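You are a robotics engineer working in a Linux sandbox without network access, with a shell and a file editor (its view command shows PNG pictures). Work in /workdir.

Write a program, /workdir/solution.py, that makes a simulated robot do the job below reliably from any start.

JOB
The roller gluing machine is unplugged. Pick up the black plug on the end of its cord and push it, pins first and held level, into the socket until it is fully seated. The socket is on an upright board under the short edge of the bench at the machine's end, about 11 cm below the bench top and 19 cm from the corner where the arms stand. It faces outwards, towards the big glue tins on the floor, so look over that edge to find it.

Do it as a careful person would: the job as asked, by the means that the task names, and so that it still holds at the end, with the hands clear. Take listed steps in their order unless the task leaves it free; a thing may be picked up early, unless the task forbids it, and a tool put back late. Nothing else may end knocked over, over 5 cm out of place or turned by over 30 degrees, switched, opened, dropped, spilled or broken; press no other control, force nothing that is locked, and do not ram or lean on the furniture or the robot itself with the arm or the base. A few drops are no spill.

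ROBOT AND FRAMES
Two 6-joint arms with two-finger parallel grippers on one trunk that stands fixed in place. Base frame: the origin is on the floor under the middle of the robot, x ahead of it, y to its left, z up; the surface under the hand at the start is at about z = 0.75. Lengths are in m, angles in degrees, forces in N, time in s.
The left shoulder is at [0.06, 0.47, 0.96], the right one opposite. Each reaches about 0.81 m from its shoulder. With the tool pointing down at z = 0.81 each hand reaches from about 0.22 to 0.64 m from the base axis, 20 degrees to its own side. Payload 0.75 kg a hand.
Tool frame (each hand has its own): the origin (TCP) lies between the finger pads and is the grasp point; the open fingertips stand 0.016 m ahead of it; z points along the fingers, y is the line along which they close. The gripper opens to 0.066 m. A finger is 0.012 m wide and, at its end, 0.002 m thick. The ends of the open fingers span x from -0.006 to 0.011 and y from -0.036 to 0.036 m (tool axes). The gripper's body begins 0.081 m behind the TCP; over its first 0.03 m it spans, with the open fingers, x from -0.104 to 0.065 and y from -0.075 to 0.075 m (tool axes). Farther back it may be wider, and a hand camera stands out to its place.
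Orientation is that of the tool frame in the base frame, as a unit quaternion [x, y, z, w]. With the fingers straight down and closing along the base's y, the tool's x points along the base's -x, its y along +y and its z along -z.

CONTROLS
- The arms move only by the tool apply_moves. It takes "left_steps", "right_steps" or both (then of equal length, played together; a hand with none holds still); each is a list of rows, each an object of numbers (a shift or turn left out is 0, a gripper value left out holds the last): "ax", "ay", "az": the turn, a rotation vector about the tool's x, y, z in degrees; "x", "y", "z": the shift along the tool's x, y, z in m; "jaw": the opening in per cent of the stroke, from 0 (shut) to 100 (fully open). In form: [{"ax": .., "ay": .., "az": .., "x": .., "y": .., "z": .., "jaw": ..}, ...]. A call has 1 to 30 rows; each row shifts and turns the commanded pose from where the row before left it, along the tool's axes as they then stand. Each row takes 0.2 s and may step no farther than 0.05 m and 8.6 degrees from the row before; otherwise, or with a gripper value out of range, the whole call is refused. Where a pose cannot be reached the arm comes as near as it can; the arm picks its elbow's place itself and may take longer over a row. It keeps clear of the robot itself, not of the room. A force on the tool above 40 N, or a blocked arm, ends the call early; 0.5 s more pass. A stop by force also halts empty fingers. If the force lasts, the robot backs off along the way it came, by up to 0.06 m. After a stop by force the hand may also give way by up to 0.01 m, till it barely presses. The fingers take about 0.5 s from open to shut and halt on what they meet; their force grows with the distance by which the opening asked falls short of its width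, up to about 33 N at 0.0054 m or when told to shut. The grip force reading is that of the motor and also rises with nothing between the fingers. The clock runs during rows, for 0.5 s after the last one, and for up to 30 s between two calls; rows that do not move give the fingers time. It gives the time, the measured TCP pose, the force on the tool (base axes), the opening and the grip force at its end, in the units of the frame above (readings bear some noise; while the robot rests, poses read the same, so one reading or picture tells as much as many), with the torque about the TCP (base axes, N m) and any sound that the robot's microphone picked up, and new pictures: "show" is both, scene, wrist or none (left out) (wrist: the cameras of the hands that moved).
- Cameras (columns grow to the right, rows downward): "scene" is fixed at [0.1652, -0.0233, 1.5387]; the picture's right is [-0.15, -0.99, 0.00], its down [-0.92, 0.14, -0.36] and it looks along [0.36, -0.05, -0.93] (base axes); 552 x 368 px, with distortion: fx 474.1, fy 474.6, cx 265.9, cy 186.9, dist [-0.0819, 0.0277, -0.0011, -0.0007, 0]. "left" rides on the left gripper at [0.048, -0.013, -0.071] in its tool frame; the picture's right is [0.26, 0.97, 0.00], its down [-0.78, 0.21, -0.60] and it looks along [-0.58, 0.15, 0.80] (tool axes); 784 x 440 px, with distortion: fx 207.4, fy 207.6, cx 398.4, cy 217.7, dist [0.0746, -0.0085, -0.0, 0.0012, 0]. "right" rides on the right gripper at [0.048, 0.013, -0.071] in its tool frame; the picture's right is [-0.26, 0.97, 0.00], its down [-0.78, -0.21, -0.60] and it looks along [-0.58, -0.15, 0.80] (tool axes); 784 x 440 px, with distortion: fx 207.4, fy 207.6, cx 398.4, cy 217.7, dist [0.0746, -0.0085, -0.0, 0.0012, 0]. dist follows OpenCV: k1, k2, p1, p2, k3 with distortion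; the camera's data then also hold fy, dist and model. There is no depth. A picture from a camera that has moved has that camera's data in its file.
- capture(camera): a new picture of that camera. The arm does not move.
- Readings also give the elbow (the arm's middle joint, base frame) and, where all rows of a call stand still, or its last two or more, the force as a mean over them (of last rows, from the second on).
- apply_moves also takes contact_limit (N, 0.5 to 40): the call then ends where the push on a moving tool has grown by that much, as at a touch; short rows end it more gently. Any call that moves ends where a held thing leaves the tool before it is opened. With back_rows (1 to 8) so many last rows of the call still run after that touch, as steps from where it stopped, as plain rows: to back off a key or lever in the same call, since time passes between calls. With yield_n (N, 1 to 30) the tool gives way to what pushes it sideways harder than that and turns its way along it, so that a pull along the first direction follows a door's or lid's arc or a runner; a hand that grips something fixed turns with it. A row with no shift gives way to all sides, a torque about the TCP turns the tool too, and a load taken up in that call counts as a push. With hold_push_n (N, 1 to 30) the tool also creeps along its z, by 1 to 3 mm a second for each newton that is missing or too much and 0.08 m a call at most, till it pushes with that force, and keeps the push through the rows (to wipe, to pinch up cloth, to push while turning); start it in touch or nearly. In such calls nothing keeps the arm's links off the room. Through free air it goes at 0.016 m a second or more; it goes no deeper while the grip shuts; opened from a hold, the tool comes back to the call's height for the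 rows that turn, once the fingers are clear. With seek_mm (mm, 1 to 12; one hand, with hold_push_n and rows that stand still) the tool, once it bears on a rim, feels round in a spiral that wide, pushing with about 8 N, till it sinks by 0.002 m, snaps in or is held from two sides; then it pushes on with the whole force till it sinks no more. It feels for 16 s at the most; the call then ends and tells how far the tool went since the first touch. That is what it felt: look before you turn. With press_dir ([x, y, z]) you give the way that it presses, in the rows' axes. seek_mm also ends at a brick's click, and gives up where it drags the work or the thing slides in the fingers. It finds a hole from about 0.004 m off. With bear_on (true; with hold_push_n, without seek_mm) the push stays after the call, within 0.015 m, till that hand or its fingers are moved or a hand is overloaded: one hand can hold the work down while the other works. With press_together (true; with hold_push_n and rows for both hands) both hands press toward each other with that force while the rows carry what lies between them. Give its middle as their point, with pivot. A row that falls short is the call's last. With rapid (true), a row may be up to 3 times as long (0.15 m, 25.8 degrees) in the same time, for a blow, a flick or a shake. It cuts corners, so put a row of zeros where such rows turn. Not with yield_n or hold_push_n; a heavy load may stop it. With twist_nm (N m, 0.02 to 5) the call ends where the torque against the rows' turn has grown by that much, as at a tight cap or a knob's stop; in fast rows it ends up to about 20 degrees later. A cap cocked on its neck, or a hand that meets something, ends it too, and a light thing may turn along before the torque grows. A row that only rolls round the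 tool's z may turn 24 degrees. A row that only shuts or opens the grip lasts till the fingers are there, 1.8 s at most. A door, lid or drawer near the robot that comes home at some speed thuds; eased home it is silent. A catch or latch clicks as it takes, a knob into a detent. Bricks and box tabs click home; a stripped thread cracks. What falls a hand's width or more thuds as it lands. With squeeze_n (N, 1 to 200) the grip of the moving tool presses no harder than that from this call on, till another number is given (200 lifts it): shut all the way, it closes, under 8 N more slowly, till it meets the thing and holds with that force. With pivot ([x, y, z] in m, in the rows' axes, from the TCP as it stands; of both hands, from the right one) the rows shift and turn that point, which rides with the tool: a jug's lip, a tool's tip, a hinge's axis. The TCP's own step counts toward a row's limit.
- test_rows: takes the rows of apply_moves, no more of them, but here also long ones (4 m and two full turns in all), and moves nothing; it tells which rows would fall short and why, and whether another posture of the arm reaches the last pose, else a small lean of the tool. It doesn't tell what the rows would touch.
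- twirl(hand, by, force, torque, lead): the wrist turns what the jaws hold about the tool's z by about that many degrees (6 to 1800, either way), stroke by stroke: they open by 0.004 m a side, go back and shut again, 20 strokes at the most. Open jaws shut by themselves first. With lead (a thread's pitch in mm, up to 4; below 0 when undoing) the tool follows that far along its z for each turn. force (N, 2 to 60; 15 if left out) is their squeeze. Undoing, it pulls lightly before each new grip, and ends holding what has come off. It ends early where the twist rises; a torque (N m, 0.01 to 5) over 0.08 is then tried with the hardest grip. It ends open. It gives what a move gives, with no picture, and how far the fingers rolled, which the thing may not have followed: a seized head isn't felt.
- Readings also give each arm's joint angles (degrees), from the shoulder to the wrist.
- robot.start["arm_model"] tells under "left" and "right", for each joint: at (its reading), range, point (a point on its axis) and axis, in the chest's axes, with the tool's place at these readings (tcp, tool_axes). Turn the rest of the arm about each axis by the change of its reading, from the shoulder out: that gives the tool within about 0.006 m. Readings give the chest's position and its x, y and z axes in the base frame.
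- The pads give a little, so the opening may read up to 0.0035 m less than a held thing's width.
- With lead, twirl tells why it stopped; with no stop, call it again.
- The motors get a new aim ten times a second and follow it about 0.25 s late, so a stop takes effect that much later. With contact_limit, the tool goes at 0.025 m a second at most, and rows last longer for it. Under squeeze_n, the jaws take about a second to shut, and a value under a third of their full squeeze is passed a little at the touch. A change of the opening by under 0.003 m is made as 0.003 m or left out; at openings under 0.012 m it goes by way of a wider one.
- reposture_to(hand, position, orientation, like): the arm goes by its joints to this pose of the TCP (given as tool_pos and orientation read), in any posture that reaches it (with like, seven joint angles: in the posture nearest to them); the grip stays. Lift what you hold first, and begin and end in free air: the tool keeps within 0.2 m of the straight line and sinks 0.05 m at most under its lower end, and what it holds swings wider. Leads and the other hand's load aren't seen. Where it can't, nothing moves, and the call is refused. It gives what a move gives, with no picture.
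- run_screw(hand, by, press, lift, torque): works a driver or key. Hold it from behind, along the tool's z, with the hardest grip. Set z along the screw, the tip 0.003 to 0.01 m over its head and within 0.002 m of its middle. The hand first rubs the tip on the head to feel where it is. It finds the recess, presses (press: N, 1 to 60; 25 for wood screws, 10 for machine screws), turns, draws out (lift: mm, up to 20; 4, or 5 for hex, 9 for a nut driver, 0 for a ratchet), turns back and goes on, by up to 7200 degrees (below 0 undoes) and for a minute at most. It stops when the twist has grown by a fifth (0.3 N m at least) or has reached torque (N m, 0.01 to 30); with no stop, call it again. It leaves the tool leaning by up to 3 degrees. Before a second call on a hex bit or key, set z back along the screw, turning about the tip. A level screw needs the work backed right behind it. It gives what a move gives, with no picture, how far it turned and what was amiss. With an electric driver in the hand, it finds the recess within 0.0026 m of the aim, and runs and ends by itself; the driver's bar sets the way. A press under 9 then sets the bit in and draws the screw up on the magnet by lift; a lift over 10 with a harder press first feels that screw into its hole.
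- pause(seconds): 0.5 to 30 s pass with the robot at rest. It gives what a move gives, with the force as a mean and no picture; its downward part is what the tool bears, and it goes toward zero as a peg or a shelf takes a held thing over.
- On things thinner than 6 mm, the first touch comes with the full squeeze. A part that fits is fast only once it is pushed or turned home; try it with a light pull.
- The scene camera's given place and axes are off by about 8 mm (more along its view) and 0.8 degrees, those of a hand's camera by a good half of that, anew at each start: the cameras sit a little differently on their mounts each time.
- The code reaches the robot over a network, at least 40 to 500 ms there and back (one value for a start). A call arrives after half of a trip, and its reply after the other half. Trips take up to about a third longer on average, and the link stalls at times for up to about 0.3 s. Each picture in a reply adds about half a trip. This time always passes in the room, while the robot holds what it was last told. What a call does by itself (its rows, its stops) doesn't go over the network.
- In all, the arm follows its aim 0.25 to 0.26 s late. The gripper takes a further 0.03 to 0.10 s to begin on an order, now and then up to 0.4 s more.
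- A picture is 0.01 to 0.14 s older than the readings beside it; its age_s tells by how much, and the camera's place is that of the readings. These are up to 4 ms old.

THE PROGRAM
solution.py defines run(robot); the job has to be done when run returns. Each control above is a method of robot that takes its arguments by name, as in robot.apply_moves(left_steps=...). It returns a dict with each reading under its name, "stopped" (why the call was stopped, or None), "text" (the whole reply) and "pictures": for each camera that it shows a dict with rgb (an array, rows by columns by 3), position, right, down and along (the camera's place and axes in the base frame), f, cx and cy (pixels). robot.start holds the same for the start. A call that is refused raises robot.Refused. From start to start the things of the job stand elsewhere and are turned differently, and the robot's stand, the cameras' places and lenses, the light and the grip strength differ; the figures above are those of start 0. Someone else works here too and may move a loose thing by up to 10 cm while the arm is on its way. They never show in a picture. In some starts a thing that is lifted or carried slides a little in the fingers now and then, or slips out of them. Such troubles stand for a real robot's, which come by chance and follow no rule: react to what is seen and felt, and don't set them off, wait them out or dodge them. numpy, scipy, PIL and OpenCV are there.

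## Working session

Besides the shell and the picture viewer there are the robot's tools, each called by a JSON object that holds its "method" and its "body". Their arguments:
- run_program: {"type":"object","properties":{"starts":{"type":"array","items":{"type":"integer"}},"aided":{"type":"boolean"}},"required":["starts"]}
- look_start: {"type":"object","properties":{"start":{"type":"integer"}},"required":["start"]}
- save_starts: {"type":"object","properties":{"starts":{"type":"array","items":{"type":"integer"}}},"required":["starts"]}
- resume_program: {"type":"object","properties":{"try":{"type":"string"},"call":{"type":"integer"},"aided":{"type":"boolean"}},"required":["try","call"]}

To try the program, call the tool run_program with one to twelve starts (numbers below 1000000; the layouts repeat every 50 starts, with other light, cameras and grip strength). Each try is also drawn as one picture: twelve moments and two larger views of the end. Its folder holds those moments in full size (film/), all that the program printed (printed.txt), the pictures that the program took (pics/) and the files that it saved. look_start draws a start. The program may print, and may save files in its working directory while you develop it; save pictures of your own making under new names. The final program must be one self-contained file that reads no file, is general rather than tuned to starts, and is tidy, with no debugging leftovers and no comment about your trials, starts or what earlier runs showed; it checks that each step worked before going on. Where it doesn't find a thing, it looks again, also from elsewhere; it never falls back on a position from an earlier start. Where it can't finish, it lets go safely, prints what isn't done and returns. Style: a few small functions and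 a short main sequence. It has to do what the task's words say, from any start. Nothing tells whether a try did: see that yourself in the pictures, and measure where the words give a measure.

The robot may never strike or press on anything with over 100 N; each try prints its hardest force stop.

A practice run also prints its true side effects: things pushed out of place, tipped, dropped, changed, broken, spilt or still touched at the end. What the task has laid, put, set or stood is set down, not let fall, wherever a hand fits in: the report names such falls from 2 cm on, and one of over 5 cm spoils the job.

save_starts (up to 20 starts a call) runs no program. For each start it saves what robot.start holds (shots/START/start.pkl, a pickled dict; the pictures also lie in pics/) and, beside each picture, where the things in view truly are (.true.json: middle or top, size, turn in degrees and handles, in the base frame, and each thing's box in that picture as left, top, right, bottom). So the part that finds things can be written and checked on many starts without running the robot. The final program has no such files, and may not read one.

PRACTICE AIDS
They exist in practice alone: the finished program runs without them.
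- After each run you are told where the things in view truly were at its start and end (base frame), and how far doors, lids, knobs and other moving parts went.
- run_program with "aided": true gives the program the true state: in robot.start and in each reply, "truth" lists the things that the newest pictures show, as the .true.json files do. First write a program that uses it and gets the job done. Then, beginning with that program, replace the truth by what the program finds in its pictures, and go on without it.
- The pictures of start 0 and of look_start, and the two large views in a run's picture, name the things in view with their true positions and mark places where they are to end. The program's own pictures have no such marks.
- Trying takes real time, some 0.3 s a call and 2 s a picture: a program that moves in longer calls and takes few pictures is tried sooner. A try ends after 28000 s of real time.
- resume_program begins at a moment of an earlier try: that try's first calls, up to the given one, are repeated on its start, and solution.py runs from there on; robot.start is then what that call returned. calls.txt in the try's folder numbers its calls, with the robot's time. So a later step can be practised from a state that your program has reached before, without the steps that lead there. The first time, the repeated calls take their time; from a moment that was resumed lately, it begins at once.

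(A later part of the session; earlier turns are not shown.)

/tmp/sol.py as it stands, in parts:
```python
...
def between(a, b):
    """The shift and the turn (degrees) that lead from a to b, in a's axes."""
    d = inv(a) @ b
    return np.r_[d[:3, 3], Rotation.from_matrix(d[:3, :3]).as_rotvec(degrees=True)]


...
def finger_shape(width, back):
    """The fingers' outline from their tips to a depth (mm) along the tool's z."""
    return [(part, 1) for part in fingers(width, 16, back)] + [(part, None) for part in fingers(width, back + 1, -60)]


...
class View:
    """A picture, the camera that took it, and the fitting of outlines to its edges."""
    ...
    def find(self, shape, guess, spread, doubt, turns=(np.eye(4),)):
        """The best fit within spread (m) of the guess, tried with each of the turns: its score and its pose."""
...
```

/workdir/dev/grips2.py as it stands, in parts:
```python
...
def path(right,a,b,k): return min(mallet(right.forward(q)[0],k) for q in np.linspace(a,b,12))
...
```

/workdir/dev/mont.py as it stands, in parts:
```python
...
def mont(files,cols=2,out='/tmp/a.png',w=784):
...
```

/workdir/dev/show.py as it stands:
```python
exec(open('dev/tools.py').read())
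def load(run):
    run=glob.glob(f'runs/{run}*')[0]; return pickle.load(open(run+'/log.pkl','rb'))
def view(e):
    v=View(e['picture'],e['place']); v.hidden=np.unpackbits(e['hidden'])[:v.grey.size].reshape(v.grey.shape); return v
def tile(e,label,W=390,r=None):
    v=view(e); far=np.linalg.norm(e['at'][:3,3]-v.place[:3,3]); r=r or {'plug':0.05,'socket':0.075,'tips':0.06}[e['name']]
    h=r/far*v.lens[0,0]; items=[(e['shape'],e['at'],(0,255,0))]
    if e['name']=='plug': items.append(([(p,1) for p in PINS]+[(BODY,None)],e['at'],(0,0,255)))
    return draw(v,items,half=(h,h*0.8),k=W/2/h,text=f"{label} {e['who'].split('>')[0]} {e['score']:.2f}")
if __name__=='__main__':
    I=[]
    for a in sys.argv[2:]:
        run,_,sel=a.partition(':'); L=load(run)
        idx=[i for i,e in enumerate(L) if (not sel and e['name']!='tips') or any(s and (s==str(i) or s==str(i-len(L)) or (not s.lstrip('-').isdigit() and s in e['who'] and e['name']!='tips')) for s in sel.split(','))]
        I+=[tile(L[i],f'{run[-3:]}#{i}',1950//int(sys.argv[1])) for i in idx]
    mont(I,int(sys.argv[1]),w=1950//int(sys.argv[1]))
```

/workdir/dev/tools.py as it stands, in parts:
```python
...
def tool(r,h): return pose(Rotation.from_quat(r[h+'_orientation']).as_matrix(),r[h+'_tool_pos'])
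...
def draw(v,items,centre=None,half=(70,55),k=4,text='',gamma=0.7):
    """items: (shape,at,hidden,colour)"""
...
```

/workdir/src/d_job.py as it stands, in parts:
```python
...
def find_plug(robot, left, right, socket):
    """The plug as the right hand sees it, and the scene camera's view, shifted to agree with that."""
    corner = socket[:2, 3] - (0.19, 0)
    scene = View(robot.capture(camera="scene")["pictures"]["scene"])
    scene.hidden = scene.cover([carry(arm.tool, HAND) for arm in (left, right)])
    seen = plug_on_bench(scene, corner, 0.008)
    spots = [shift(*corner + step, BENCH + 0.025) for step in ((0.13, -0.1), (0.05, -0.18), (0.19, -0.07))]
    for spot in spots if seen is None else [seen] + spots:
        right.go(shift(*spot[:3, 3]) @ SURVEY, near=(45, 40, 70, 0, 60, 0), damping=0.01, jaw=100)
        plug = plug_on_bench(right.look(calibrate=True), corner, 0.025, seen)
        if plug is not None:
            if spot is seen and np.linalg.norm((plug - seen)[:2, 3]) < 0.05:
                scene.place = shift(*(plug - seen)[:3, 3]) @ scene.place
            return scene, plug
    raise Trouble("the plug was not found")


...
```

View /tmp/a.png

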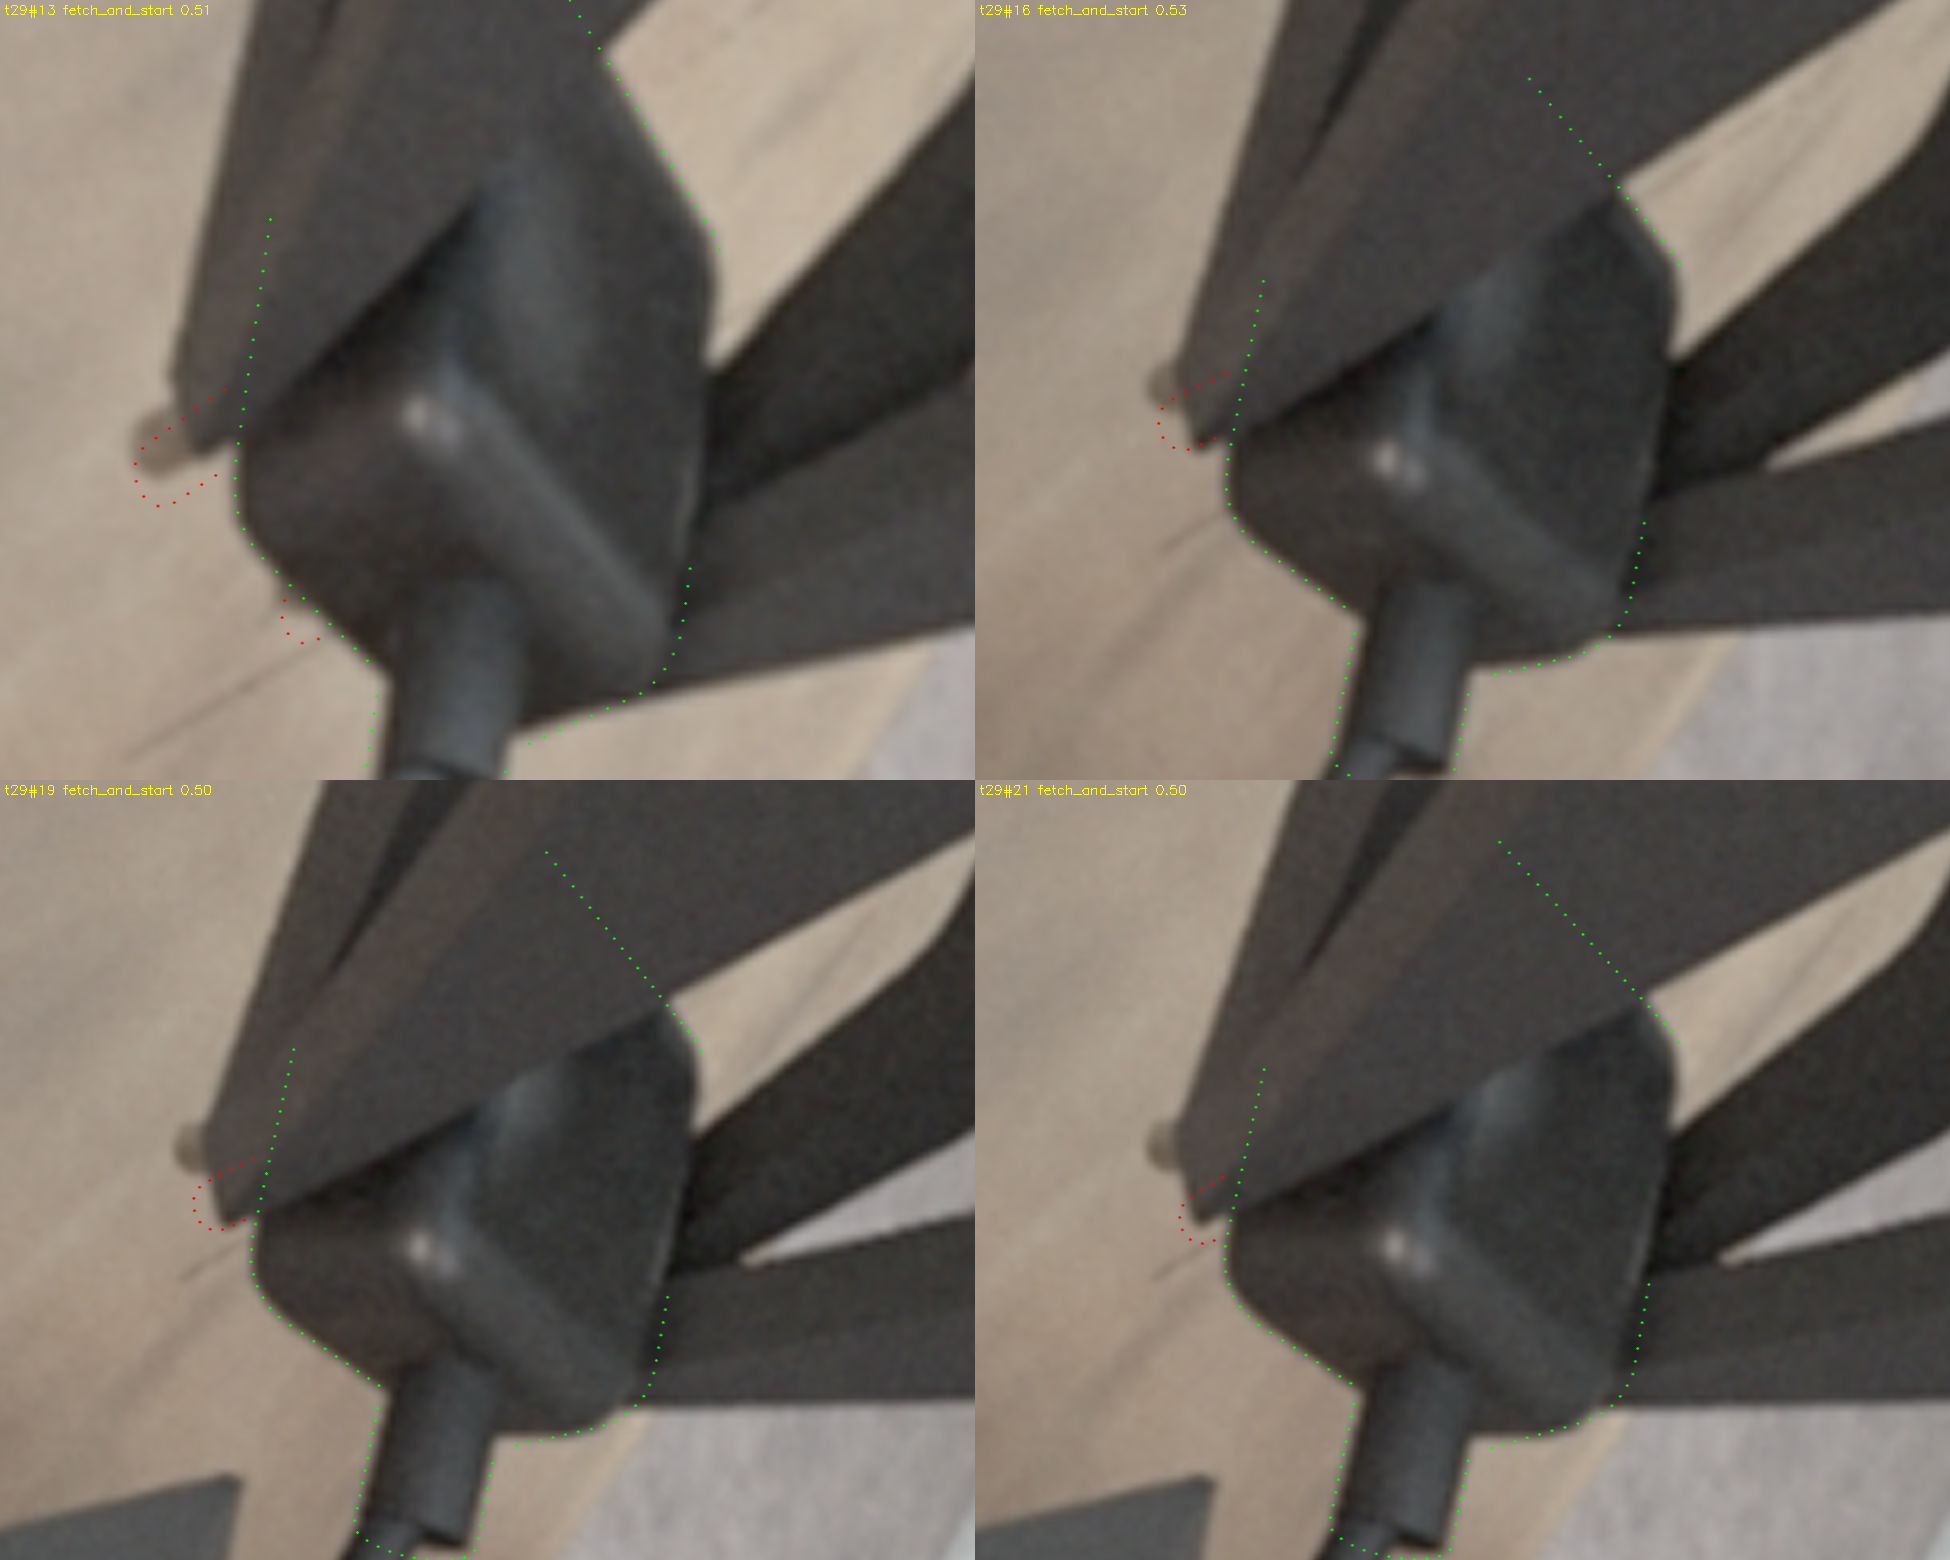

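```bash
cd /workdir && cat dev/tools.py | head -40; for d in runs/02[6-9]_start* runs/03*_start*; do echo -n "$d "; grep "find_plug>look tips\|pick_up>look tips" $d/debug.txt | head -3 | sed 's/.*tips \([0-9.]*\) at.* d \[ *\([-0-9.]*\) *\([-0-9.]*\) *\([-0-9.]*\).*/\1(\2,\3,\4)/' | tr '\n' ' '; echo -n " | L "; grep "find_socket>look tips\|hand_over>look tips" $d/debug.txt | head -2 | sed 's/.*tips \([0-9.]*\) at.* d \[ *\([-0-9.]*\) *\([-0-9.]*\) *\([-0-9.]*\).*/\1(\2,\3,\4)/' | tr '\n' ' '; echo; done
```

```text
import glob,json,pickle,sys
exec(open('src/a_geometry.py').read()); exec(open('src/b_vision.py').read())
sys.path.insert(0,'dev'); from mont import mont
np.set_printoptions(precision=4,suppress=True,linewidth=200)
def tool(r,h): return pose(Rotation.from_quat(r[h+'_orientation']).as_matrix(),r[h+'_tool_pos'])
def truth(r,name='roller gluing machine plug'):
    for t in r.get('truth') or []:
        if t['name']==name: return t
def draw(v,items,centre=None,half=(70,55),k=4,text='',gamma=0.7):
    """items: (shape,at,hidden,colour)"""
    if centre is None: centre=v.pixels([items[0][1][:3,3]])[0]
    M=np.float32([[k,0,k*(half[0]-centre[0])],[0,k,k*(half[1]-centre[1])]])
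    im=cv2.warpAffine(v.rgb[...,::-1],M,(int(2*half[0]*k),int(2*half[1]*k)),flags=cv2.INTER_CUBIC)
    im=np.ascontiguousarray((255*(np.clip(im,0,255)/255)**gamma).astype('u1'))
    for shape,at,col in items:
        P,n,s=v.outline(shape,at)
        if len(P):
            for u in v.pixels(carry(at,P))@M[:,:2].T+M[:,2]: cv2.circle(im,(int(round(u[0]*8)),int(round(u[1]*8))),6,col,-1,cv2.LINE_AA,3)
    cv2.putText(im,text,(4,14),0,0.45,(0,255,255),1); return im
def ypr(T):
    return np.round(Rotation.from_matrix(T[:3,:3]).as_euler('ZXY',degrees=True),1)
exec(open('src/c_arm.py').read())
runs/026_start11 0.66(0.1,-0.2,2.8) 0.81(-0.1,-0.2,3.1) 0.89(0.1,-0.2,3.)  | L 0.65(1.6,-3.5,-3.7) 0.72(1.6,-3.2,-3.6) 
runs/026_start14 0.75(-4.6,-2.,9.6) 0.75(-4.7,-2.,9.2) 0.86(-4.8,-2.1,9.6)  | L 0.63(-0.9,0.6,1.) 0.76(-0.6,0.5,1.3) 
runs/026_start15 0.86(1.2,5.3,-0.5) 0.90(1.4,5.6,-0.5) 0.88(1.,5.4,-0.3)  | L 0.60(-2.4,0.1,0.9) 0.72(-2.8,-0.1,0.6) 
runs/026_start2 0.71(3.1,-4.3,-5.7) 0.70(-2.,-2.2,8.2) 0.86(-1.9,-1.9,8.1)  | L 0.56(-0.4,1.3,1.4) 0.66(-0.3,1.1,1.9) 
runs/026_start6 0.70(0.6,-5.9,-1.5) 0.80(1.3,-5.7,-1.7) 0.69(1.,-5.4,-1.3)  | L 0.76(1.1,1.4,-1.5) 0.76(1.3,1.6,-1.4) 
runs/026_start7 0.67(0.6,-3.2,-5.7) 0.90(-6.,-4.1,13.3) 0.90(-6.2,-4.1,13.3)  | L 0.79(-0.7,2.6,5.8) 0.65(-1.1,2.3,5.6) 
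runs/027_start23 0.66(-5.1,-2.6,10.5) 0.78(-5.3,-2.7,9.7) 0.85(-5.4,-2.7,9.9)  | L 0.52(2.8,1.7,-5.6) 0.69(3.2,1.1,-5.7) 
runs/027_start3 0.75(-1.7,1.5,4.8) 0.91(-1.8,1.4,4.7) 0.91(-1.6,1.5,4.5)  | L 0.64(6.3,-2.8,-2.6) 0.65(6.3,-3.,-2.4) 
runs/027_start6 0.71(0.9,-5.7,-1.4) 0.80(1.1,-5.3,-1.5) 0.82(0.9,-5.5,-1.5)  | L 0.76(0.9,1.5,-1.5) 0.76(1.1,1.5,-1.6) 
runs/027_start8 0.87(1.2,1.1,2.4) 0.90(1.2,1.2,2.2) 0.91(1.1,1.1,2.3)  | L 0.57(2.5,-1.1,-1.5) 0.57(2.8,-0.9,-1.4) 
runs/028_start23 0.65(-5.3,-2.5,10.6) 0.78(-5.,-2.6,9.8) 0.85(-5.2,-2.4,9.8)  | L 0.52(2.8,1.7,-5.6) 0.48(2.9,1.6,-5.3) 
runs/028_start3 0.77(-1.7,1.4,4.8) 0.91(-1.4,1.4,5.2) 0.91(-1.7,1.4,4.9)  | L 0.64(6.3,-2.8,-2.6) 0.65(6.4,-3.1,-2.3) 
runs/028_start53 0.80(-11.,2.9,7.6) 0.92(-10.9,2.8,7.3) 0.92(-10.9,2.9,7.5)  | L 0.73(4.3,-5.5,-8.6) 0.74(4.1,-5.2,-8.6) 
runs/028_start58 0.84(-3.,1.8,1.2) 0.89(-3.,1.6,1.) 0.91(-2.7,1.6,1.2)  | L 0.68(2.3,2.2,-2.6) 0.66(2.4,2.1,-2.8) 
runs/028_start8 0.86(1.2,1.1,2.4) 0.92(1.2,1.3,2.2) 0.92(1.2,0.9,2.4)  | L 0.57(2.5,-1.1,-1.5) 0.55(3.,-1.1,-1.6) 
runs/029_start12 0.67(3.,2.1,-4.) 0.68(3.1,1.9,-4.3) 0.63(3.1,1.9,-4.2)  | L 0.58(-5.5,0.5,3.2) 0.64(-5.4,0.5,3.8) 
runs/029_start16 0.66(-3.9,-3.2,4.4) 0.92(-4.,-2.8,3.9) 0.92(-4.2,-2.7,4.1)  | L 0.66(6.5,-2.7,3.2) 0.78(6.4,-2.5,3.) 
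runs/029_start17 0.69(-3.8,-0.3,0.5) 0.89(-4.2,-0.6,0.2) 0.91(-4.,-0.5,0.4)  | L 0.58(-0.9,2.4,-2.8) 0.68(-0.6,2.2,-2.9) 
runs/029_start18 0.78(-0.3,-0.2,2.) 0.86(-0.,-0.2,2.2) 0.87(-0.2,-0.1,2.)  | L 0.36(-6.5,0.3,9.3) 0.77(2.2,-6.,-3.3) 
runs/029_start19 0.76(-1.8,2.9,-5.7) 0.84(-1.5,2.7,-4.9) 0.86(-1.6,2.7,-5.)  | L 0.63(4.3,-0.5,-6.7) 0.62(4.2,-0.6,-6.7) 
runs/029_start20 0.89(-1.9,2.7,-2.1) 0.92(-1.7,2.5,-2.3) 0.92(-1.8,2.4,-2.2)  | L 0.40(-2.7,0.3,-4.3) 0.57(-1.9,0.2,0.3) 
runs/029_start21 0.72(-7.8,-0.9,5.7) 0.82(-7.5,-1.,5.6) 0.84(-7.7,-1.3,5.6)  | L 0.61(-2.4,-5.,3.7) 0.80(-2.4,-5.3,3.7) 
runs/029_start22 0.81(1.7,-0.4,5.3) 0.92(1.6,-0.6,5.5) 0.91(2.,-0.3,5.6)  | L 0.77(-4.2,4.,-0.3) 0.73(-4.,4.3,-0.) 
runs/030_start0 0.82(-0.5,-1.7,12.6) 0.86(-0.6,-1.4,12.9) 0.85(-0.5,-1.4,13.)  | L 0.69(-3.3,-1.2,3.6) 0.78(-2.9,-0.8,3.3) 
runs/030_start27 0.77(-1.,-0.2,-2.3) 0.91(-1.1,-0.3,-2.4) 0.91(-0.9,-0.3,-2.8)  | L 0.69(-1.5,1.5,5.1) 0.82(-1.2,1.3,5.2) 
runs/030_start29 0.65(1.9,3.1,2.9) 0.65(3.8,5.6,-7.3) 0.65(1.8,3.3,2.8)  | L 0.70(-1.8,1.,6.3) 0.79(-1.9,1.1,6.2) 
runs/030_start9 0.75(2.2,1.9,1.1) 0.91(2.4,1.8,1.1) 0.91(2.2,1.5,1.)  | L 0.60(3.1,4.7,-3.8) 0.75(2.7,4.9,-4.1) 
runs/031_start0 0.82(-0.8,-1.5,12.4) 0.86(-0.5,-1.5,12.7) 0.86(-0.4,-1.5,13.)  | L 0.69(-3.3,-1.,3.6) 0.71(-3.1,-1.,3.4) 
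runs/031_start24 0.78(1.8,-0.5,-0.1) 0.87(1.6,-0.2,-0.2) 0.91(1.8,-0.4,-0.1)  | L 0.59(-6.3,2.9,7.7) 0.55(-6.2,3.,7.6) 
runs/031_start25 0.65(4.4,-1.,-7.5) 0.75(4.4,-0.9,-7.6) 0.87(4.1,-1.1,-8.2)  | L 0.63(2.4,3.,3.3) 0.72(2.3,3.1,3.2) 
runs/031_start26 0.66(4.4,3.6,-11.6) 0.75(-0.3,6.1,-2.1) 0.80(0.1,6.,-1.9)  | L 0.59(3.4,-2.9,1.1) 0.75(3.6,-3.,1.) 
runs/031_start27 0.77(-1.,-0.2,-2.3) 0.91(-1.,-0.5,-2.5) 0.91(-1.1,-0.2,-2.7)  | L 0.69(-1.5,1.5,5.1) 0.82(-1.3,1.5,5.2) 
runs/031_start29 0.66(1.6,3.,2.7) 0.66(4.1,5.5,-7.3) 0.65(1.9,2.9,2.7)  | L 0.70(-1.8,1.,6.4) 0.79(-1.8,1.2,6.1) 
runs/031_start59 0.74(-1.,1.7,-1.7) 0.91(-1.,1.8,-1.9) 0.92(-1.2,1.9,-1.6)  | L 0.59(6.7,0.,-4.9) 0.66(6.5,-0.3,-4.7) 
runs/031_start9 0.75(2.1,1.7,1.2) 0.91(2.2,1.7,1.1) 0.92(2.3,1.7,0.9)  | L 0.61(3.1,4.8,-4.1) 0.74(3.,4.6,-4.) 
runs/032_start0 0.82(-0.7,-1.5,12.4) 0.86(-0.8,-1.5,13.) 0.85(-0.8,-1.5,12.8)  | L 0.69(-3.3,-1.,3.6) 0.77(-3.2,-1.2,3.) 
runs/032_start24 0.78(1.7,-0.6,0.1) 0.86(1.6,-0.2,-0.1) 0.91(1.7,-0.2,-0.1)  | L 0.60(-6.4,3.3,7.7) 0.77(-6.3,2.9,7.6) 
runs/032_start26 0.66(4.4,3.4,-11.6) 0.75(-0.2,5.9,-1.9) 0.81(-0.1,6.1,-1.9)  | L 0.58(3.8,-3.,1.2) 0.75(3.5,-2.8,1.2) 
runs/032_start27 0.77(-0.9,-0.3,-2.7) 0.91(-1.1,-0.1,-2.5) 0.91(-0.9,-0.5,-2.8)  | L 0.68(-1.4,1.6,5.2) 0.83(-1.3,1.5,4.9) 
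runs/032_start29 0.65(1.5,2.9,2.7) 0.66(3.7,5.6,-6.9) 0.65(1.6,3.1,2.5)  | L 0.70(-1.8,1.,6.4) 0.70(-1.7,0.9,6.1) 
runs/032_start9 0.74(2.3,1.7,1.1) 0.91(2.4,1.8,0.9) 0.92(2.3,1.7,1.2)  | L 0.61(2.9,4.6,-3.9) 0.70(3.1,5.2,-3.9) 
```

```bash
cd /workdir && cat > dev/tipshow.py <<'EOF'
exec(open('dev/show.py').read().split("if __name__")[0])
I=[]
for a in sys.argv[1:]:
    run,_,sel=a.partition(':'); L=load(run)
    for i in map(int,sel.split(',')):
        e=L[i]; v=view(e)
        I.append(draw(v,[(e['shape'],e['at'],(0,255,0))],centre=(398,300),half=(240,140),k=2,text=f"{run}#{i} {e['score']:.2f}"))
mont(I,2,w=960)
EOF
grep "look tips" runs/032_start29/debug.txt | cut -c1-150 | head; grep "look tips" runs/029_start12/debug.txt | cut -c1-150| head -5;  python dev/tipshow.py 032_start29:5,7,9 029_start12:5,8,10
```

```text
c3 t8 #0 find_socket>look tips 0.70 at [446.1 162.7 741.4] [  95.7   33.1 -113.1] d [-1.8  1.   6.4 -0.  -0.   0.1] (0.2s) 
c6 t13 #5 fetch_and_start>find_plug>look tips 0.65 at [ 504.8 -305.3  882.9] [ 44.9  -0.3 160.3] d [ 1.5  2.9  2.7  0.2  0.  -0.1] (0.3s) 
c9 t19 #8 fetch_and_start>pick_up>look tips 0.66 at [ 543.8 -238.5  838.3] [ 25.6  -0.7 157.5] d [ 3.7  5.6 -6.9  0.3  0.2 -0.6] (0.2s) 
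c11 t22 #10 fetch_and_start>pick_up>look tips 0.65 at [ 561.6 -238.3  793.4] [ 25.3  -1.1 157.6] d [ 1.6  3.1  2.5  0.2  0.1 -0.1] (0.3s) 
c18 t37 #12 fetch_and_start>hand_over>look tips 0.70 at [439.4 -35.7 873.2] [ 119.8   39.5 -137. ] d [-1.7  0.9  6.1  0.   0.   0.1] (0.2s) 
c34 t84 #22 fetch_and_start>find_socket>look tips 0.70 at [447.7 162.1 737.9] [  95.8   33.  -113.2] d [-1.7  1.   6.3  0.  -0.   0.1] (0.2s) 
c37 t89 #27 fetch_and_start>find_plug>look tips 0.64 at [ 496.8 -292.5  874.3] [ 44.8  -0.1 160. ] d [-2.5  5.4 14.   0.  -0.   0.1] (0.3s) 
c40 t100 #30 fetch_and_start>pick_up>look tips 0.89 at [ 549.3 -244.6  806.7] [-136.1    0.4 -155.7] d [-2.4  5.3 12.6  0.2  0.1 -0.5] (0.3s) 
c42 t102 #32 fetch_and_start>pick_up>look tips 0.89 at [ 543.7 -251.5  790. ] [-136.9    0.9 -153.2] d [-2.2  5.1 12.7  0.2  0.1 -0.5] (0.2s) 
c51 t118 #34 fetch_and_start>hand_over>look tips 0.73 at [445.  -35.  864.4] [ 119.7   39.7 -137.6] d [-1.9  1.3  6.   0.1 -0.   0. ] (0.2s) 
c3 t7 #0 find_socket>look tips 0.58 at [445.6 165.3 737.5] [  96.    33.4 -113.3] d [-5.5  0.5  3.2 -0.1 -0.1  0.1] (0.3s) 
c6 t12 #5 fetch_and_start>find_plug>look tips 0.67 at [ 403.3 -215.4  891. ] [ 44.9  -0.4 160.1] d [ 3.   2.1 -4.   0.1 -0.  -0.1] (0.3s) 
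c9 t18 #8 fetch_and_start>pick_up>look tips 0.68 at [ 436.9 -175.9  840.8] [ 24.6   1.4 149.4] d [ 3.1  1.9 -4.3  0.1  0.  -0.1] (0.3s) 
c11 t20 #10 fetch_and_start>pick_up>look tips 0.63 at [ 447.6 -185.6  812. ] [ 23.7   0.9 149. ] d [ 3.1  1.9 -4.2  0.1  0.  -0.1] (0.3s) 
c20 t34 #12 fetch_and_start>hand_over>look tips 0.64 at [356.   12.6 869.2] [ 104.    29.7 -128.6] d [-5.4  0.5  3.8 -0.1 -0.1  0.1] (0.2s) 
```

```bash
cd /workdir && python dev/tipshow.py 032_start29:5,8,10,30 029_start12:5,10
```

```text
(no output)
```

View /tmp/a.png

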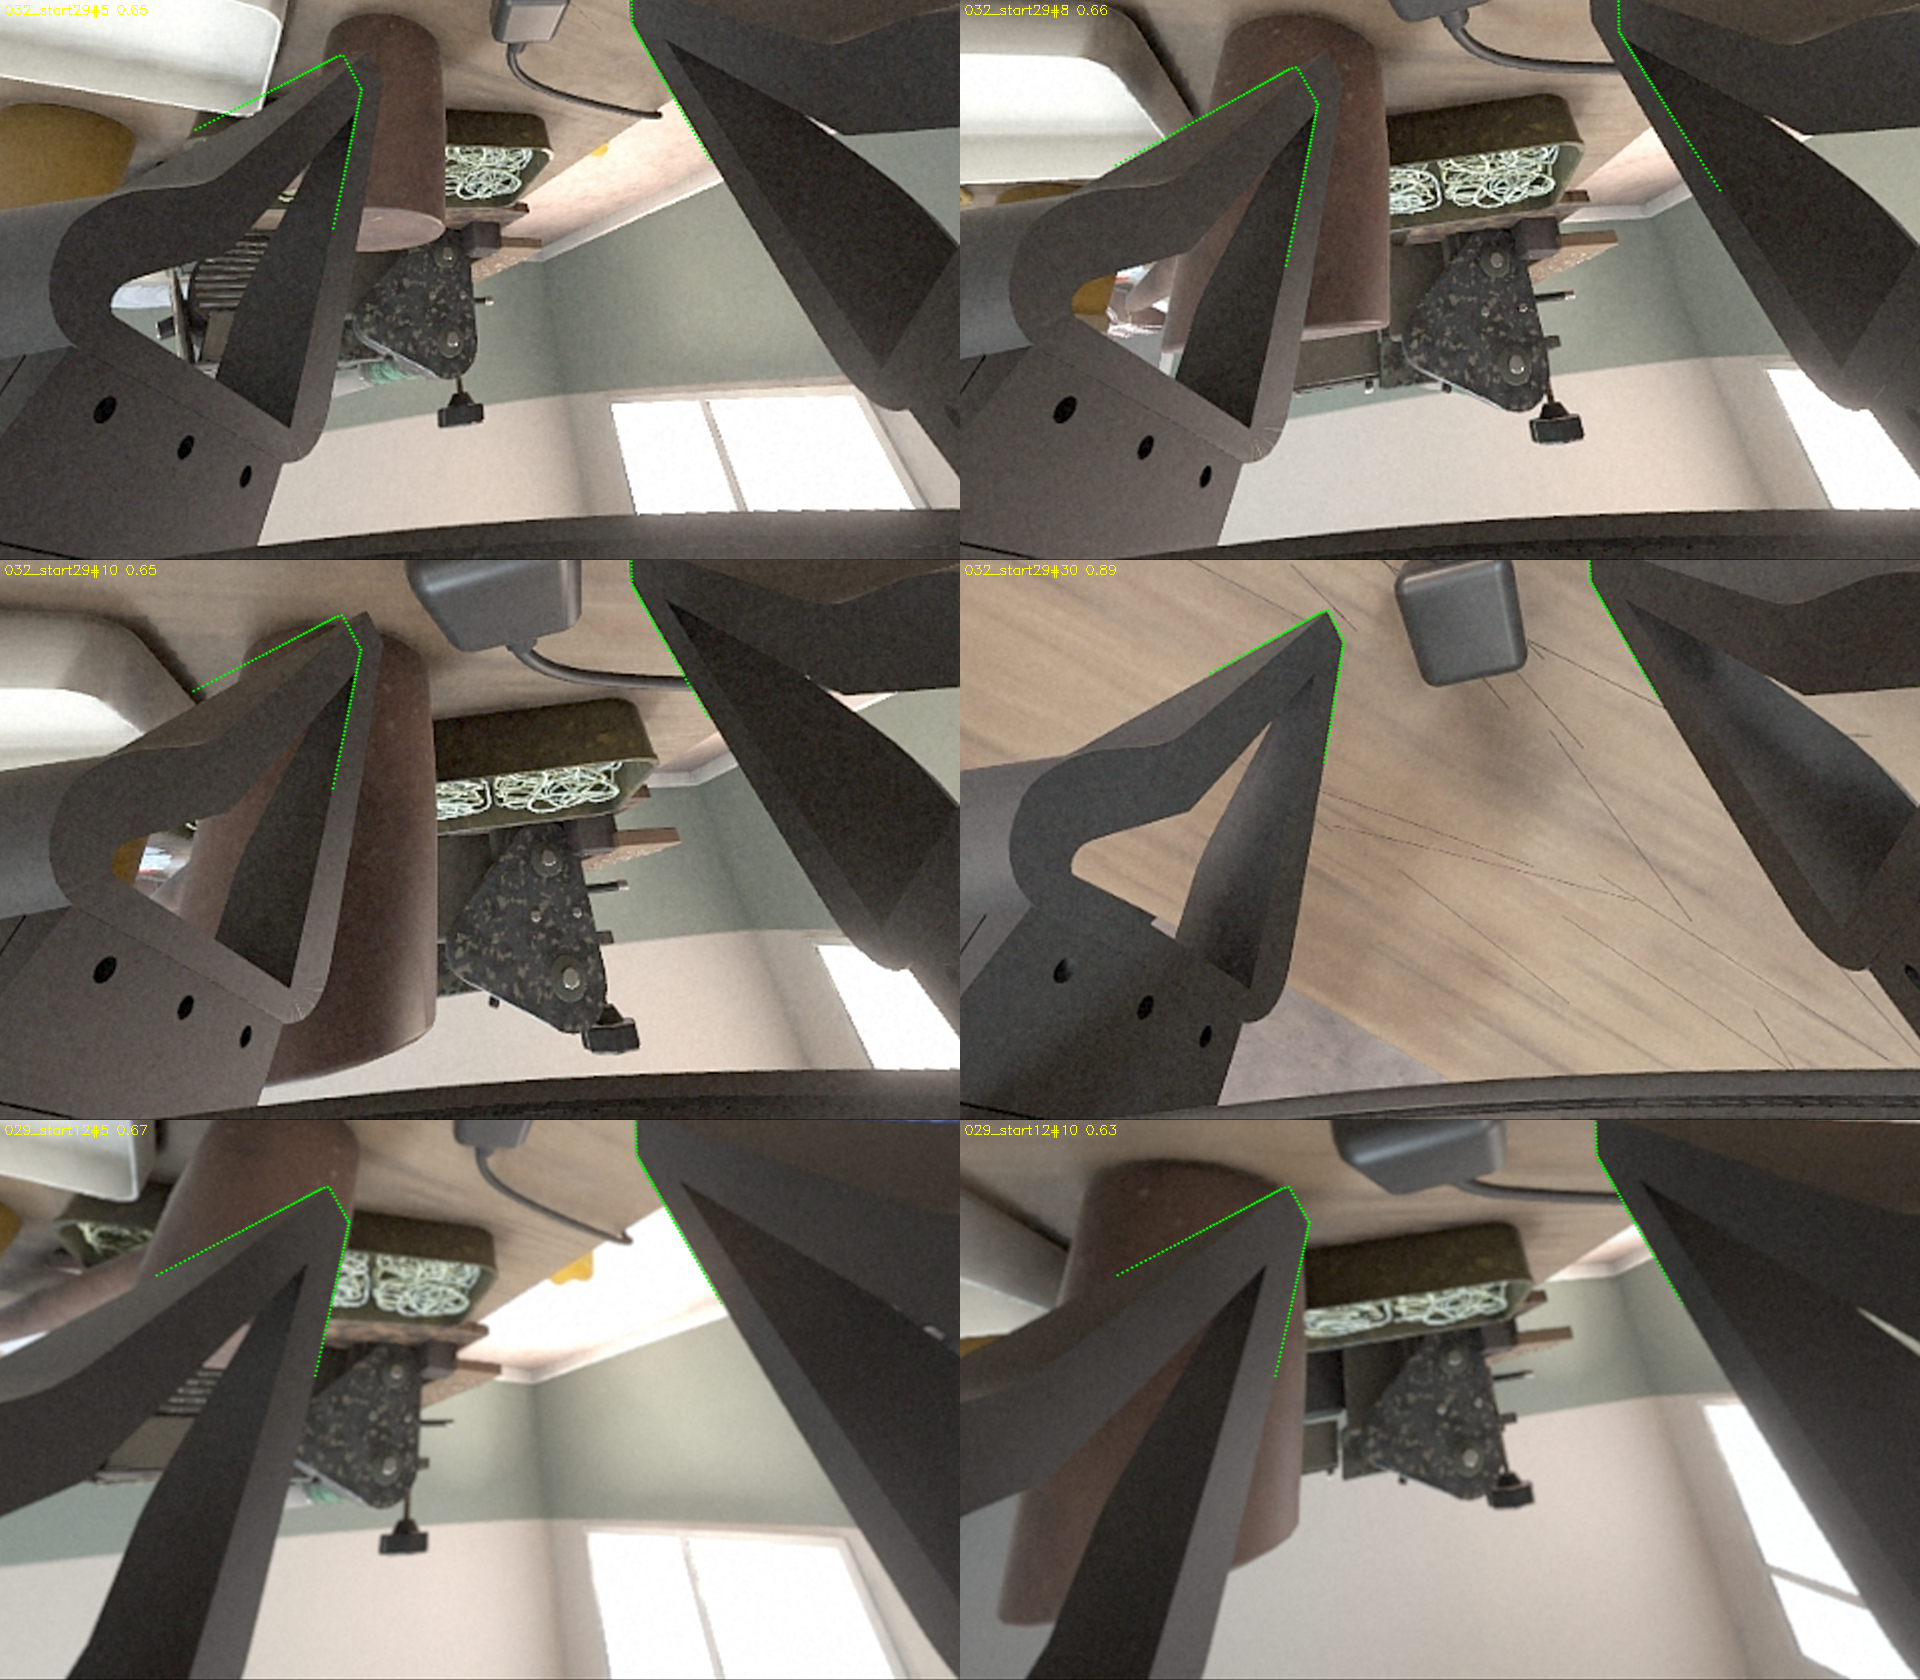

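```bash
cd /workdir && cat > dev/calib2.py <<'EOF'
exec(open('dev/show.py').read().split("if __name__")[0])
import os
np.set_printoptions(precision=1)
seen=set()
def cal(pic,rgb,T,w):
    p=dict(pic); p['rgb']=rgb; v=View(p)
    s,at=v.find(finger_shape(w,-20),T,0.016,(0.3,0.3,0.3)); return f"{s:.2f}{between(T,at)[:3]*1000}".replace(' ',',').replace(',,',',').replace('[,','[')
for d in sorted(glob.glob('runs/02[6-9]_start*')+glob.glob('runs/03*_start*'))[::-1]:
    n=int(d.split('start')[1])
    if n in seen or n>29 or not os.path.exists(d+'/log.pkl'): continue
    seen.add(n); L=pickle.load(open(d+'/log.pkl','rb')); S=pickle.load(open(f'shots/{n}/start.pkl','rb'))
    for side,keys in (('right',('find_plug','pick_up')),('left',('find_socket','hand_over'))):
        E=[e for e in L if e['name']=='tips' and any(k in e['who'] for k in keys)]
        bestE=max(E,key=lambda e:e['score']); E=E[:3 if side=='right' else 2]
        p0=S['pictures'][side]; ims=[np.float32(p0['rgb'])]
        out=[f"ref {bestE['score']:.2f}{between(bestE['guess'],bestE['at'])[:3]*1000}", 'S '+cal(p0,ims[0],tool(S,side),S[side+'_width'])]
        for e in E:
            ims.append(np.float32(e['picture']['rgb']))
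            out.append('mean '+cal(e['picture'],np.mean(ims,0),e['guess'],0.066)+' max '+cal(e['picture'],np.max(ims,0),e['guess'],0.066))
        print(n,side[0],' | '.join(out[:2]+[out[2],out[-1]]),flush=True)
EOF
python dev/calib2.py
```

```text
9 r ref 0.92[2.3 1.7 1.2] | S 0.88[2.,1.7,1.2] | mean 0.91[2.3,1.7,1.,] max 0.92[2.3,1.7,1.1] | mean 0.92[2.3,1.7,1.2] max 0.92[2.3,1.7,1.2]
9 l ref 0.70[ 3.1  5.2 -3.9] | S 0.87[2.8,4.6,-4.1] | mean 0.85[2.9,4.6,-4.,] max 0.86[3.,,4.6,-3.9] | mean 0.88[3.2,5.3,-4.1] max 0.89[3.2,5.3,-4.1]
29 r ref 0.89[-2.2  5.1 12.7] | S 0.90[-2.9,5.,12.6] | mean 0.90[-2.8,5.1,12.6] max 0.90[-2.8,5.1,12.6] | mean 0.88[-2.8,5.3,12.5] max 0.90[-2.8,5.3,12.5]
29 l ref 0.73[-1.9  1.3  6. ] | S 0.90[-1.8,1.5,5.7] | mean 0.88[-1.7,1.,,5.8] max 0.88[-1.6,1.,,6.,] | mean 0.89[-1.6,0.9,5.7] max 0.90[-1.5,0.9,5.8]
27 r ref 0.91[-1.1 -0.1 -2.5] | S 0.92[-0.8,-0.7,-2.8] | mean 0.92[-0.9,-0.3,-2.7] max 0.92[-0.9,-0.3,-2.7] | mean 0.92[-0.9,-0.5,-2.8] max 0.92[-0.8,-0.4,-2.9]
27 l ref 0.83[-1.3  1.5  4.9] | S 0.88[-1.3,1.9,5.1] | mean 0.86[-1.4,1.6,4.9] max 0.86[-1.3,1.6,5.1] | mean 0.88[-1.3,1.5,4.7] max 0.90[-1.2,1.5,4.8]
26 r ref 0.81[-0.1  6.1 -1.9] | S 0.79[2.5,,9.3,-10.8] | mean 0.91[-0.,,5.8,-2.3] max 0.92[-0.,,5.8,-2.3] | mean 0.92[-0.1,6.1,-1.9] max 0.92[-0.1,6.1,-1.9]
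26 l ref 0.75[ 3.5 -2.8  1.2] | S 0.92[3.6,-2.8,0.8] | mean 0.89[3.8,-3.,,0.9] max 0.90[3.9,-3.,,1.,] | mean 0.89[3.5,-2.8,1.1] max 0.91[3.6,-2.8,1.1]
24 r ref 0.91[ 1.7 -0.2 -0.1] | S 0.89[2.,-0.4,0.1] | mean 0.89[1.8,-0.6,-0.1] max 0.89[1.8,-0.6,-0.1] | mean 0.92[1.8,-0.2,-0.3] max 0.92[1.8,-0.2,-0.2]
24 l ref 0.77[-6.3  2.9  7.6] | S 0.88[-6.,,3.,,7.4] | mean 0.87[-6.1,3.2,7.,] max 0.88[-6.1,3.2,7.1] | mean 0.89[-6.1,2.9,7.2] max 0.90[-6.1,2.9,7.1]
0 r ref 0.86[-0.8 -1.5 13. ] | S 0.88[-0.8,-1.5,12.8] | mean 0.90[-0.7,-1.5,12.2] max 0.91[-0.7,-1.5,12.2] | mean 0.91[-0.7,-1.6,12.6] max 0.91[-0.7,-1.5,12.6]
0 l ref 0.77[-3.2 -1.2  3. ] | S 0.89[-3.2,-0.8,3.4] | mean 0.90[-3.1,-1.,,3.2] max 0.87[-3.,-1.,,3.2] | mean 0.91[-3.1,-1.2,2.8] max 0.90[-3.1,-1.2,2.9]
25 r ref 0.87[ 4.1 -1.1 -8.2] | S 0.85[4.2,-1.,-8.1] | mean 0.88[4.4,-1.,-7.5] max 0.90[4.5,-1.1,-7.6] | mean 0.92[4.1,-1.1,-8.1] max 0.93[4.1,-1.1,-8.2]
25 l ref 0.72[2.3 3.1 3.2] | S 0.88[2.5,2.7,3.4] | mean 0.88[2.4,3.,3.2] max 0.86[2.4,3.,3.3] | mean 0.90[2.3,3.1,3.2] max 0.91[2.4,3.1,3.3]
22 r ref 0.92[ 1.6 -0.6  5.5] | S 0.81[2.,-0.6,5.6] | mean 0.91[1.7,-0.4,5.3] max 0.92[1.7,-0.4,5.2] | mean 0.92[2.,-0.3,5.6] max 0.92[2.,-0.3,5.6]
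22 l ref 0.77[-4.2  4.  -0.3] | S 0.90[-4.2,4.1,0.,] | mean 0.90[-4.2,4.,-0.3] max 0.89[-4.2,4.1,-0.2] | mean 0.91[-4.,,4.3,-0.1] max 0.91[-4.,,4.3,-0.,]
21 r ref 0.84[-7.7 -1.3  5.6] | S 0.88[-7.9,-0.9,5.1] | mean 0.92[-7.7,-0.9,5.5] max 0.92[-7.7,-0.9,5.5] | mean 0.92[-7.6,-1.3,5.5] max 0.92[-7.6,-1.3,5.4]
21 l ref 0.80[-2.4 -5.3  3.7] | S 0.88[-2.4,-5.2,3.,] | mean 0.86[-2.3,-5.,,3.4] max 0.85[-2.3,-5.,,3.2] | mean 0.90[-2.4,-5.3,3.7] max 0.91[-2.4,-5.3,3.6]
20 r ref 0.92[-1.7  2.5 -2.3] | S 0.77[-1.6,2.7,-2.2] | mean 0.92[-2.,,2.7,-2.,] max 0.92[-1.9,2.7,-2.,] | mean 0.92[-1.8,2.4,-2.2] max 0.92[-1.8,2.4,-2.2]
20 l ref 0.57[-1.9  0.2  0.3] | S 0.88[-2.,,0.2,0.5] | mean 0.88[-2.,,0.5,0.1] max 0.89[-1.9,0.4,0.2] | mean 0.87[-1.9,0.3,0.4] max 0.91[-1.8,0.2,0.4]
19 r ref 0.92[-1.4  2.8 -5.2] | S 0.92[-1.6,2.7,-5.6] | mean 0.92[-1.8,2.9,-5.7] max 0.92[-1.8,2.9,-5.8] | mean 0.92[-1.6,2.6,-5.2] max 0.93[-1.5,2.6,-5.3]
19 l ref 0.78[ 3.9 -0.5 -6.9] | S 0.90[4.,-0.4,-6.7] | mean 0.91[4.3,-0.5,-6.7] max 0.89[4.4,-0.5,-6.7] | mean 0.88[4.2,-0.5,-6.7] max 0.88[4.3,-0.5,-6.7]
18 r ref 0.87[-0.2 -0.1  2. ] | S 0.90[0.1,0.1,2.,] | mean 0.87[-0.3,-0.2,1.9] max 0.88[-0.3,-0.2,1.9] | mean 0.92[-0.2,-0.1,2.,] max 0.93[-0.2,-0.1,2.,]
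18 l ref 0.77[ 2.2 -6.  -3.3] | S 0.89[2.3,-5.9,-3.6] | mean 0.83[2.2,-6.1,-3.3] max 0.85[2.2,-6.1,-3.,] | mean 0.86[2.2,-5.9,-3.4] max 0.90[2.2,-5.9,-3.2]
17 r ref 0.91[-4.  -0.5  0.4] | S 0.92[-4.,-0.7,0.2] | mean 0.90[-3.9,-0.3,0.4] max 0.92[-3.9,-0.3,0.4] | mean 0.92[-4.,-0.5,0.5] max 0.92[-4.,-0.5,0.4]
17 l ref 0.68[-0.6  2.2 -2.9] | S 0.88[-0.2,2.3,-3.4] | mean 0.86[-0.9,2.4,-2.9] max 0.89[-0.8,2.4,-2.8] | mean 0.88[-0.7,2.3,-2.9] max 0.91[-0.6,2.3,-2.9]
16 r ref 0.92[-4.2 -2.7  4.1] | S 0.83[-4.5,-2.7,4.,] | mean 0.91[-3.8,-3.2,4.,] max 0.91[-3.8,-3.2,4.,] | mean 0.92[-4.2,-2.7,4.,] max 0.92[-4.2,-2.7,4.,]
16 l ref 0.78[ 6.4 -2.5  3. ] | S 0.91[6.4,-2.4,3.1] | mean 0.90[6.5,-2.7,3.1] max 0.90[6.6,-2.7,3.2] | mean 0.91[6.5,-2.5,2.9] max 0.91[6.5,-2.5,3.,]
12 r ref 0.68[ 3.1  1.9 -4.3] | S 0.73[5.2,,5.3,-12.2] | mean 0.91[3.1,2.,-4.3] max 0.92[3.1,2.,-4.3] | mean 0.91[3.2,1.8,-4.5] max 0.92[3.2,1.8,-4.6]
12 l ref 0.64[-5.4  0.5  3.8] | S 0.86[-5.4,0.4,3.3] | mean 0.83[-5.3,0.5,2.9] max 0.83[-5.3,0.5,3.,] | mean 0.86[-5.3,0.6,3.4] max 0.89[-5.3,0.6,3.5]
8 r ref 0.92[1.2 1.3 2.2] | S 0.86[1.4,0.8,2.3] | mean 0.91[1.2,1.1,2.3] max 0.92[1.2,1.1,2.3] | mean 0.92[1.2,0.9,2.4] max 0.92[1.2,1.,2.4]
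8 l ref 0.68[ 2.8 -1.1 -1.5] | S 0.92[2.9,-1.3,-1.5] | mean 0.89[2.6,-1.1,-1.6] max 0.86[2.6,-1.1,-1.4] | mean 0.84[3.1,-1.1,-1.7] max 0.87[3.1,-1.,-1.5]
3 r ref 0.91[-1.4  1.4  5.2] | S 0.86[-1.5,1.8,5.2] | mean 0.91[-1.7,1.4,4.7] max 0.91[-1.7,1.4,4.7] | mean 0.91[-1.7,1.5,4.8] max 0.91[-1.7,1.5,4.8]
3 l ref 0.78[ 6.5 -3.3 -2.4] | S 0.83[6.4,-3.3,-2.5] | mean 0.82[6.4,-2.7,-2.8] max 0.80[6.4,-2.7,-2.9] | mean 0.81[6.5,-3.,-2.4] max 0.81[6.5,-3.,-2.6]
23 r ref 0.85[-5.2 -2.4  9.8] | S 0.80[-5.4,-2.5,10.6] | mean 0.87[-5.,-2.6,9.7] max 0.91[-5.,-2.6,9.6] | mean 0.91[-5.1,-2.3,9.6] max 0.91[-5.1,-2.3,9.6]
23 l ref 0.70[ 3.1  1.3 -5.3] | S 0.86[3.,,1.7,-6.2] | mean 0.81[2.9,1.6,-6.1] max 0.81[3.,,1.7,-5.9] | mean 0.76[3.,,1.5,-5.9] max 0.81[3.1,1.7,-5.7]
6 r ref 0.82[ 0.9 -5.5 -1.5] | S 0.85[0.8,-5.6,-1.4] | mean 0.88[0.8,-5.8,-1.3] max 0.91[0.8,-5.7,-1.3] | mean 0.87[0.9,-5.5,-1.5] max 0.91[0.8,-5.5,-1.4]
6 l ref 0.76[ 0.9  1.5 -1.5] | S 0.88[1.3,1.3,-1.4] | mean 0.90[0.9,1.6,-1.7] max 0.89[0.9,1.6,-1.6] | mean 0.90[1.,,1.5,-1.6] max 0.89[1.1,1.6,-1.6]
7 r ref 0.90[-6.2 -4.1 13.3] | S 0.75[-5.6,-4.2,13.1] | mean 0.88[-6.,-4.,13.5] max 0.89[-6.,-4.,13.6] | mean 0.90[-6.2,-4.1,13.2] max 0.90[-6.2,-4.1,13.2]
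7 l ref 0.79[-0.7  2.6  5.8] | S 0.88[-1.,,2.5,5.5] | mean 0.90[-0.8,2.6,5.7] max 0.90[-0.8,2.6,5.8] | mean 0.90[-1.,,2.3,5.4] max 0.90[-0.9,2.3,5.5]
2 r ref 0.86[-1.9 -1.9  8.1] | S 0.85[-1.6,-2.3,8.2] | mean 0.88[-1.9,-2.2,8.1] max 0.91[-1.8,-2.1,8.1] | mean 0.90[-1.9,-1.9,8.1] max 0.91[-1.9,-1.8,8.2]
2 l ref 0.66[-0.3  1.1  1.9] | S 0.89[-0.4,1.3,1.4] | mean 0.89[-0.3,1.3,1.1] max 0.90[-0.3,1.3,1.1] | mean 0.90[-0.4,1.1,1.7] max 0.90[-0.3,1.1,1.7]
15 r ref 0.90[ 1.4  5.6 -0.5] | S 0.91[1.1,5.3,-0.6] | mean 0.91[1.2,5.3,-0.4] max 0.92[1.1,5.3,-0.4] | mean 0.92[0.9,5.4,-0.2] max 0.92[0.9,5.4,-0.2]
15 l ref 0.72[-2.8 -0.1  0.6] | S 0.87[-2.8,0.6,0.3] | mean 0.86[-2.5,0.1,0.8] max 0.87[-2.5,0.1,0.9] | mean 0.89[-2.8,-0.,,0.6] max 0.89[-2.8,-0.,,0.7]
14 r ref 0.86[-4.8 -2.1  9.6] | S 0.91[-5.,-1.9,9.5] | mean 0.91[-4.7,-2.,,9.8] max 0.91[-4.7,-2.,,9.8] | mean 0.91[-4.9,-2.2,9.8] max 0.91[-4.9,-2.2,9.7]
14 l ref 0.76[-0.6  0.5  1.3] | S 0.87[-0.7,0.6,1.3] | mean 0.85[-1.,,0.6,1.2] max 0.82[-1.,,0.6,1.3] | mean 0.88[-0.7,0.6,1.4] max 0.91[-0.6,0.6,1.5]
11 r ref 0.89[ 0.1 -0.2  3. ] | S 0.75[2.1,3.,-4.5] | mean 0.90[0.1,-0.2,2.7] max 0.91[0.1,-0.2,2.7] | mean 0.91[0.1,-0.1,2.9] max 0.92[0.1,-0.1,3.,]
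11 l ref 0.72[ 1.6 -3.2 -3.6] | S 0.89[1.7,-2.8,-3.5] | mean 0.89[1.6,-3.4,-3.6] max 0.90[1.7,-3.4,-3.6] | mean 0.91[1.6,-3.2,-3.7] max 0.91[1.7,-3.2,-3.7]
```

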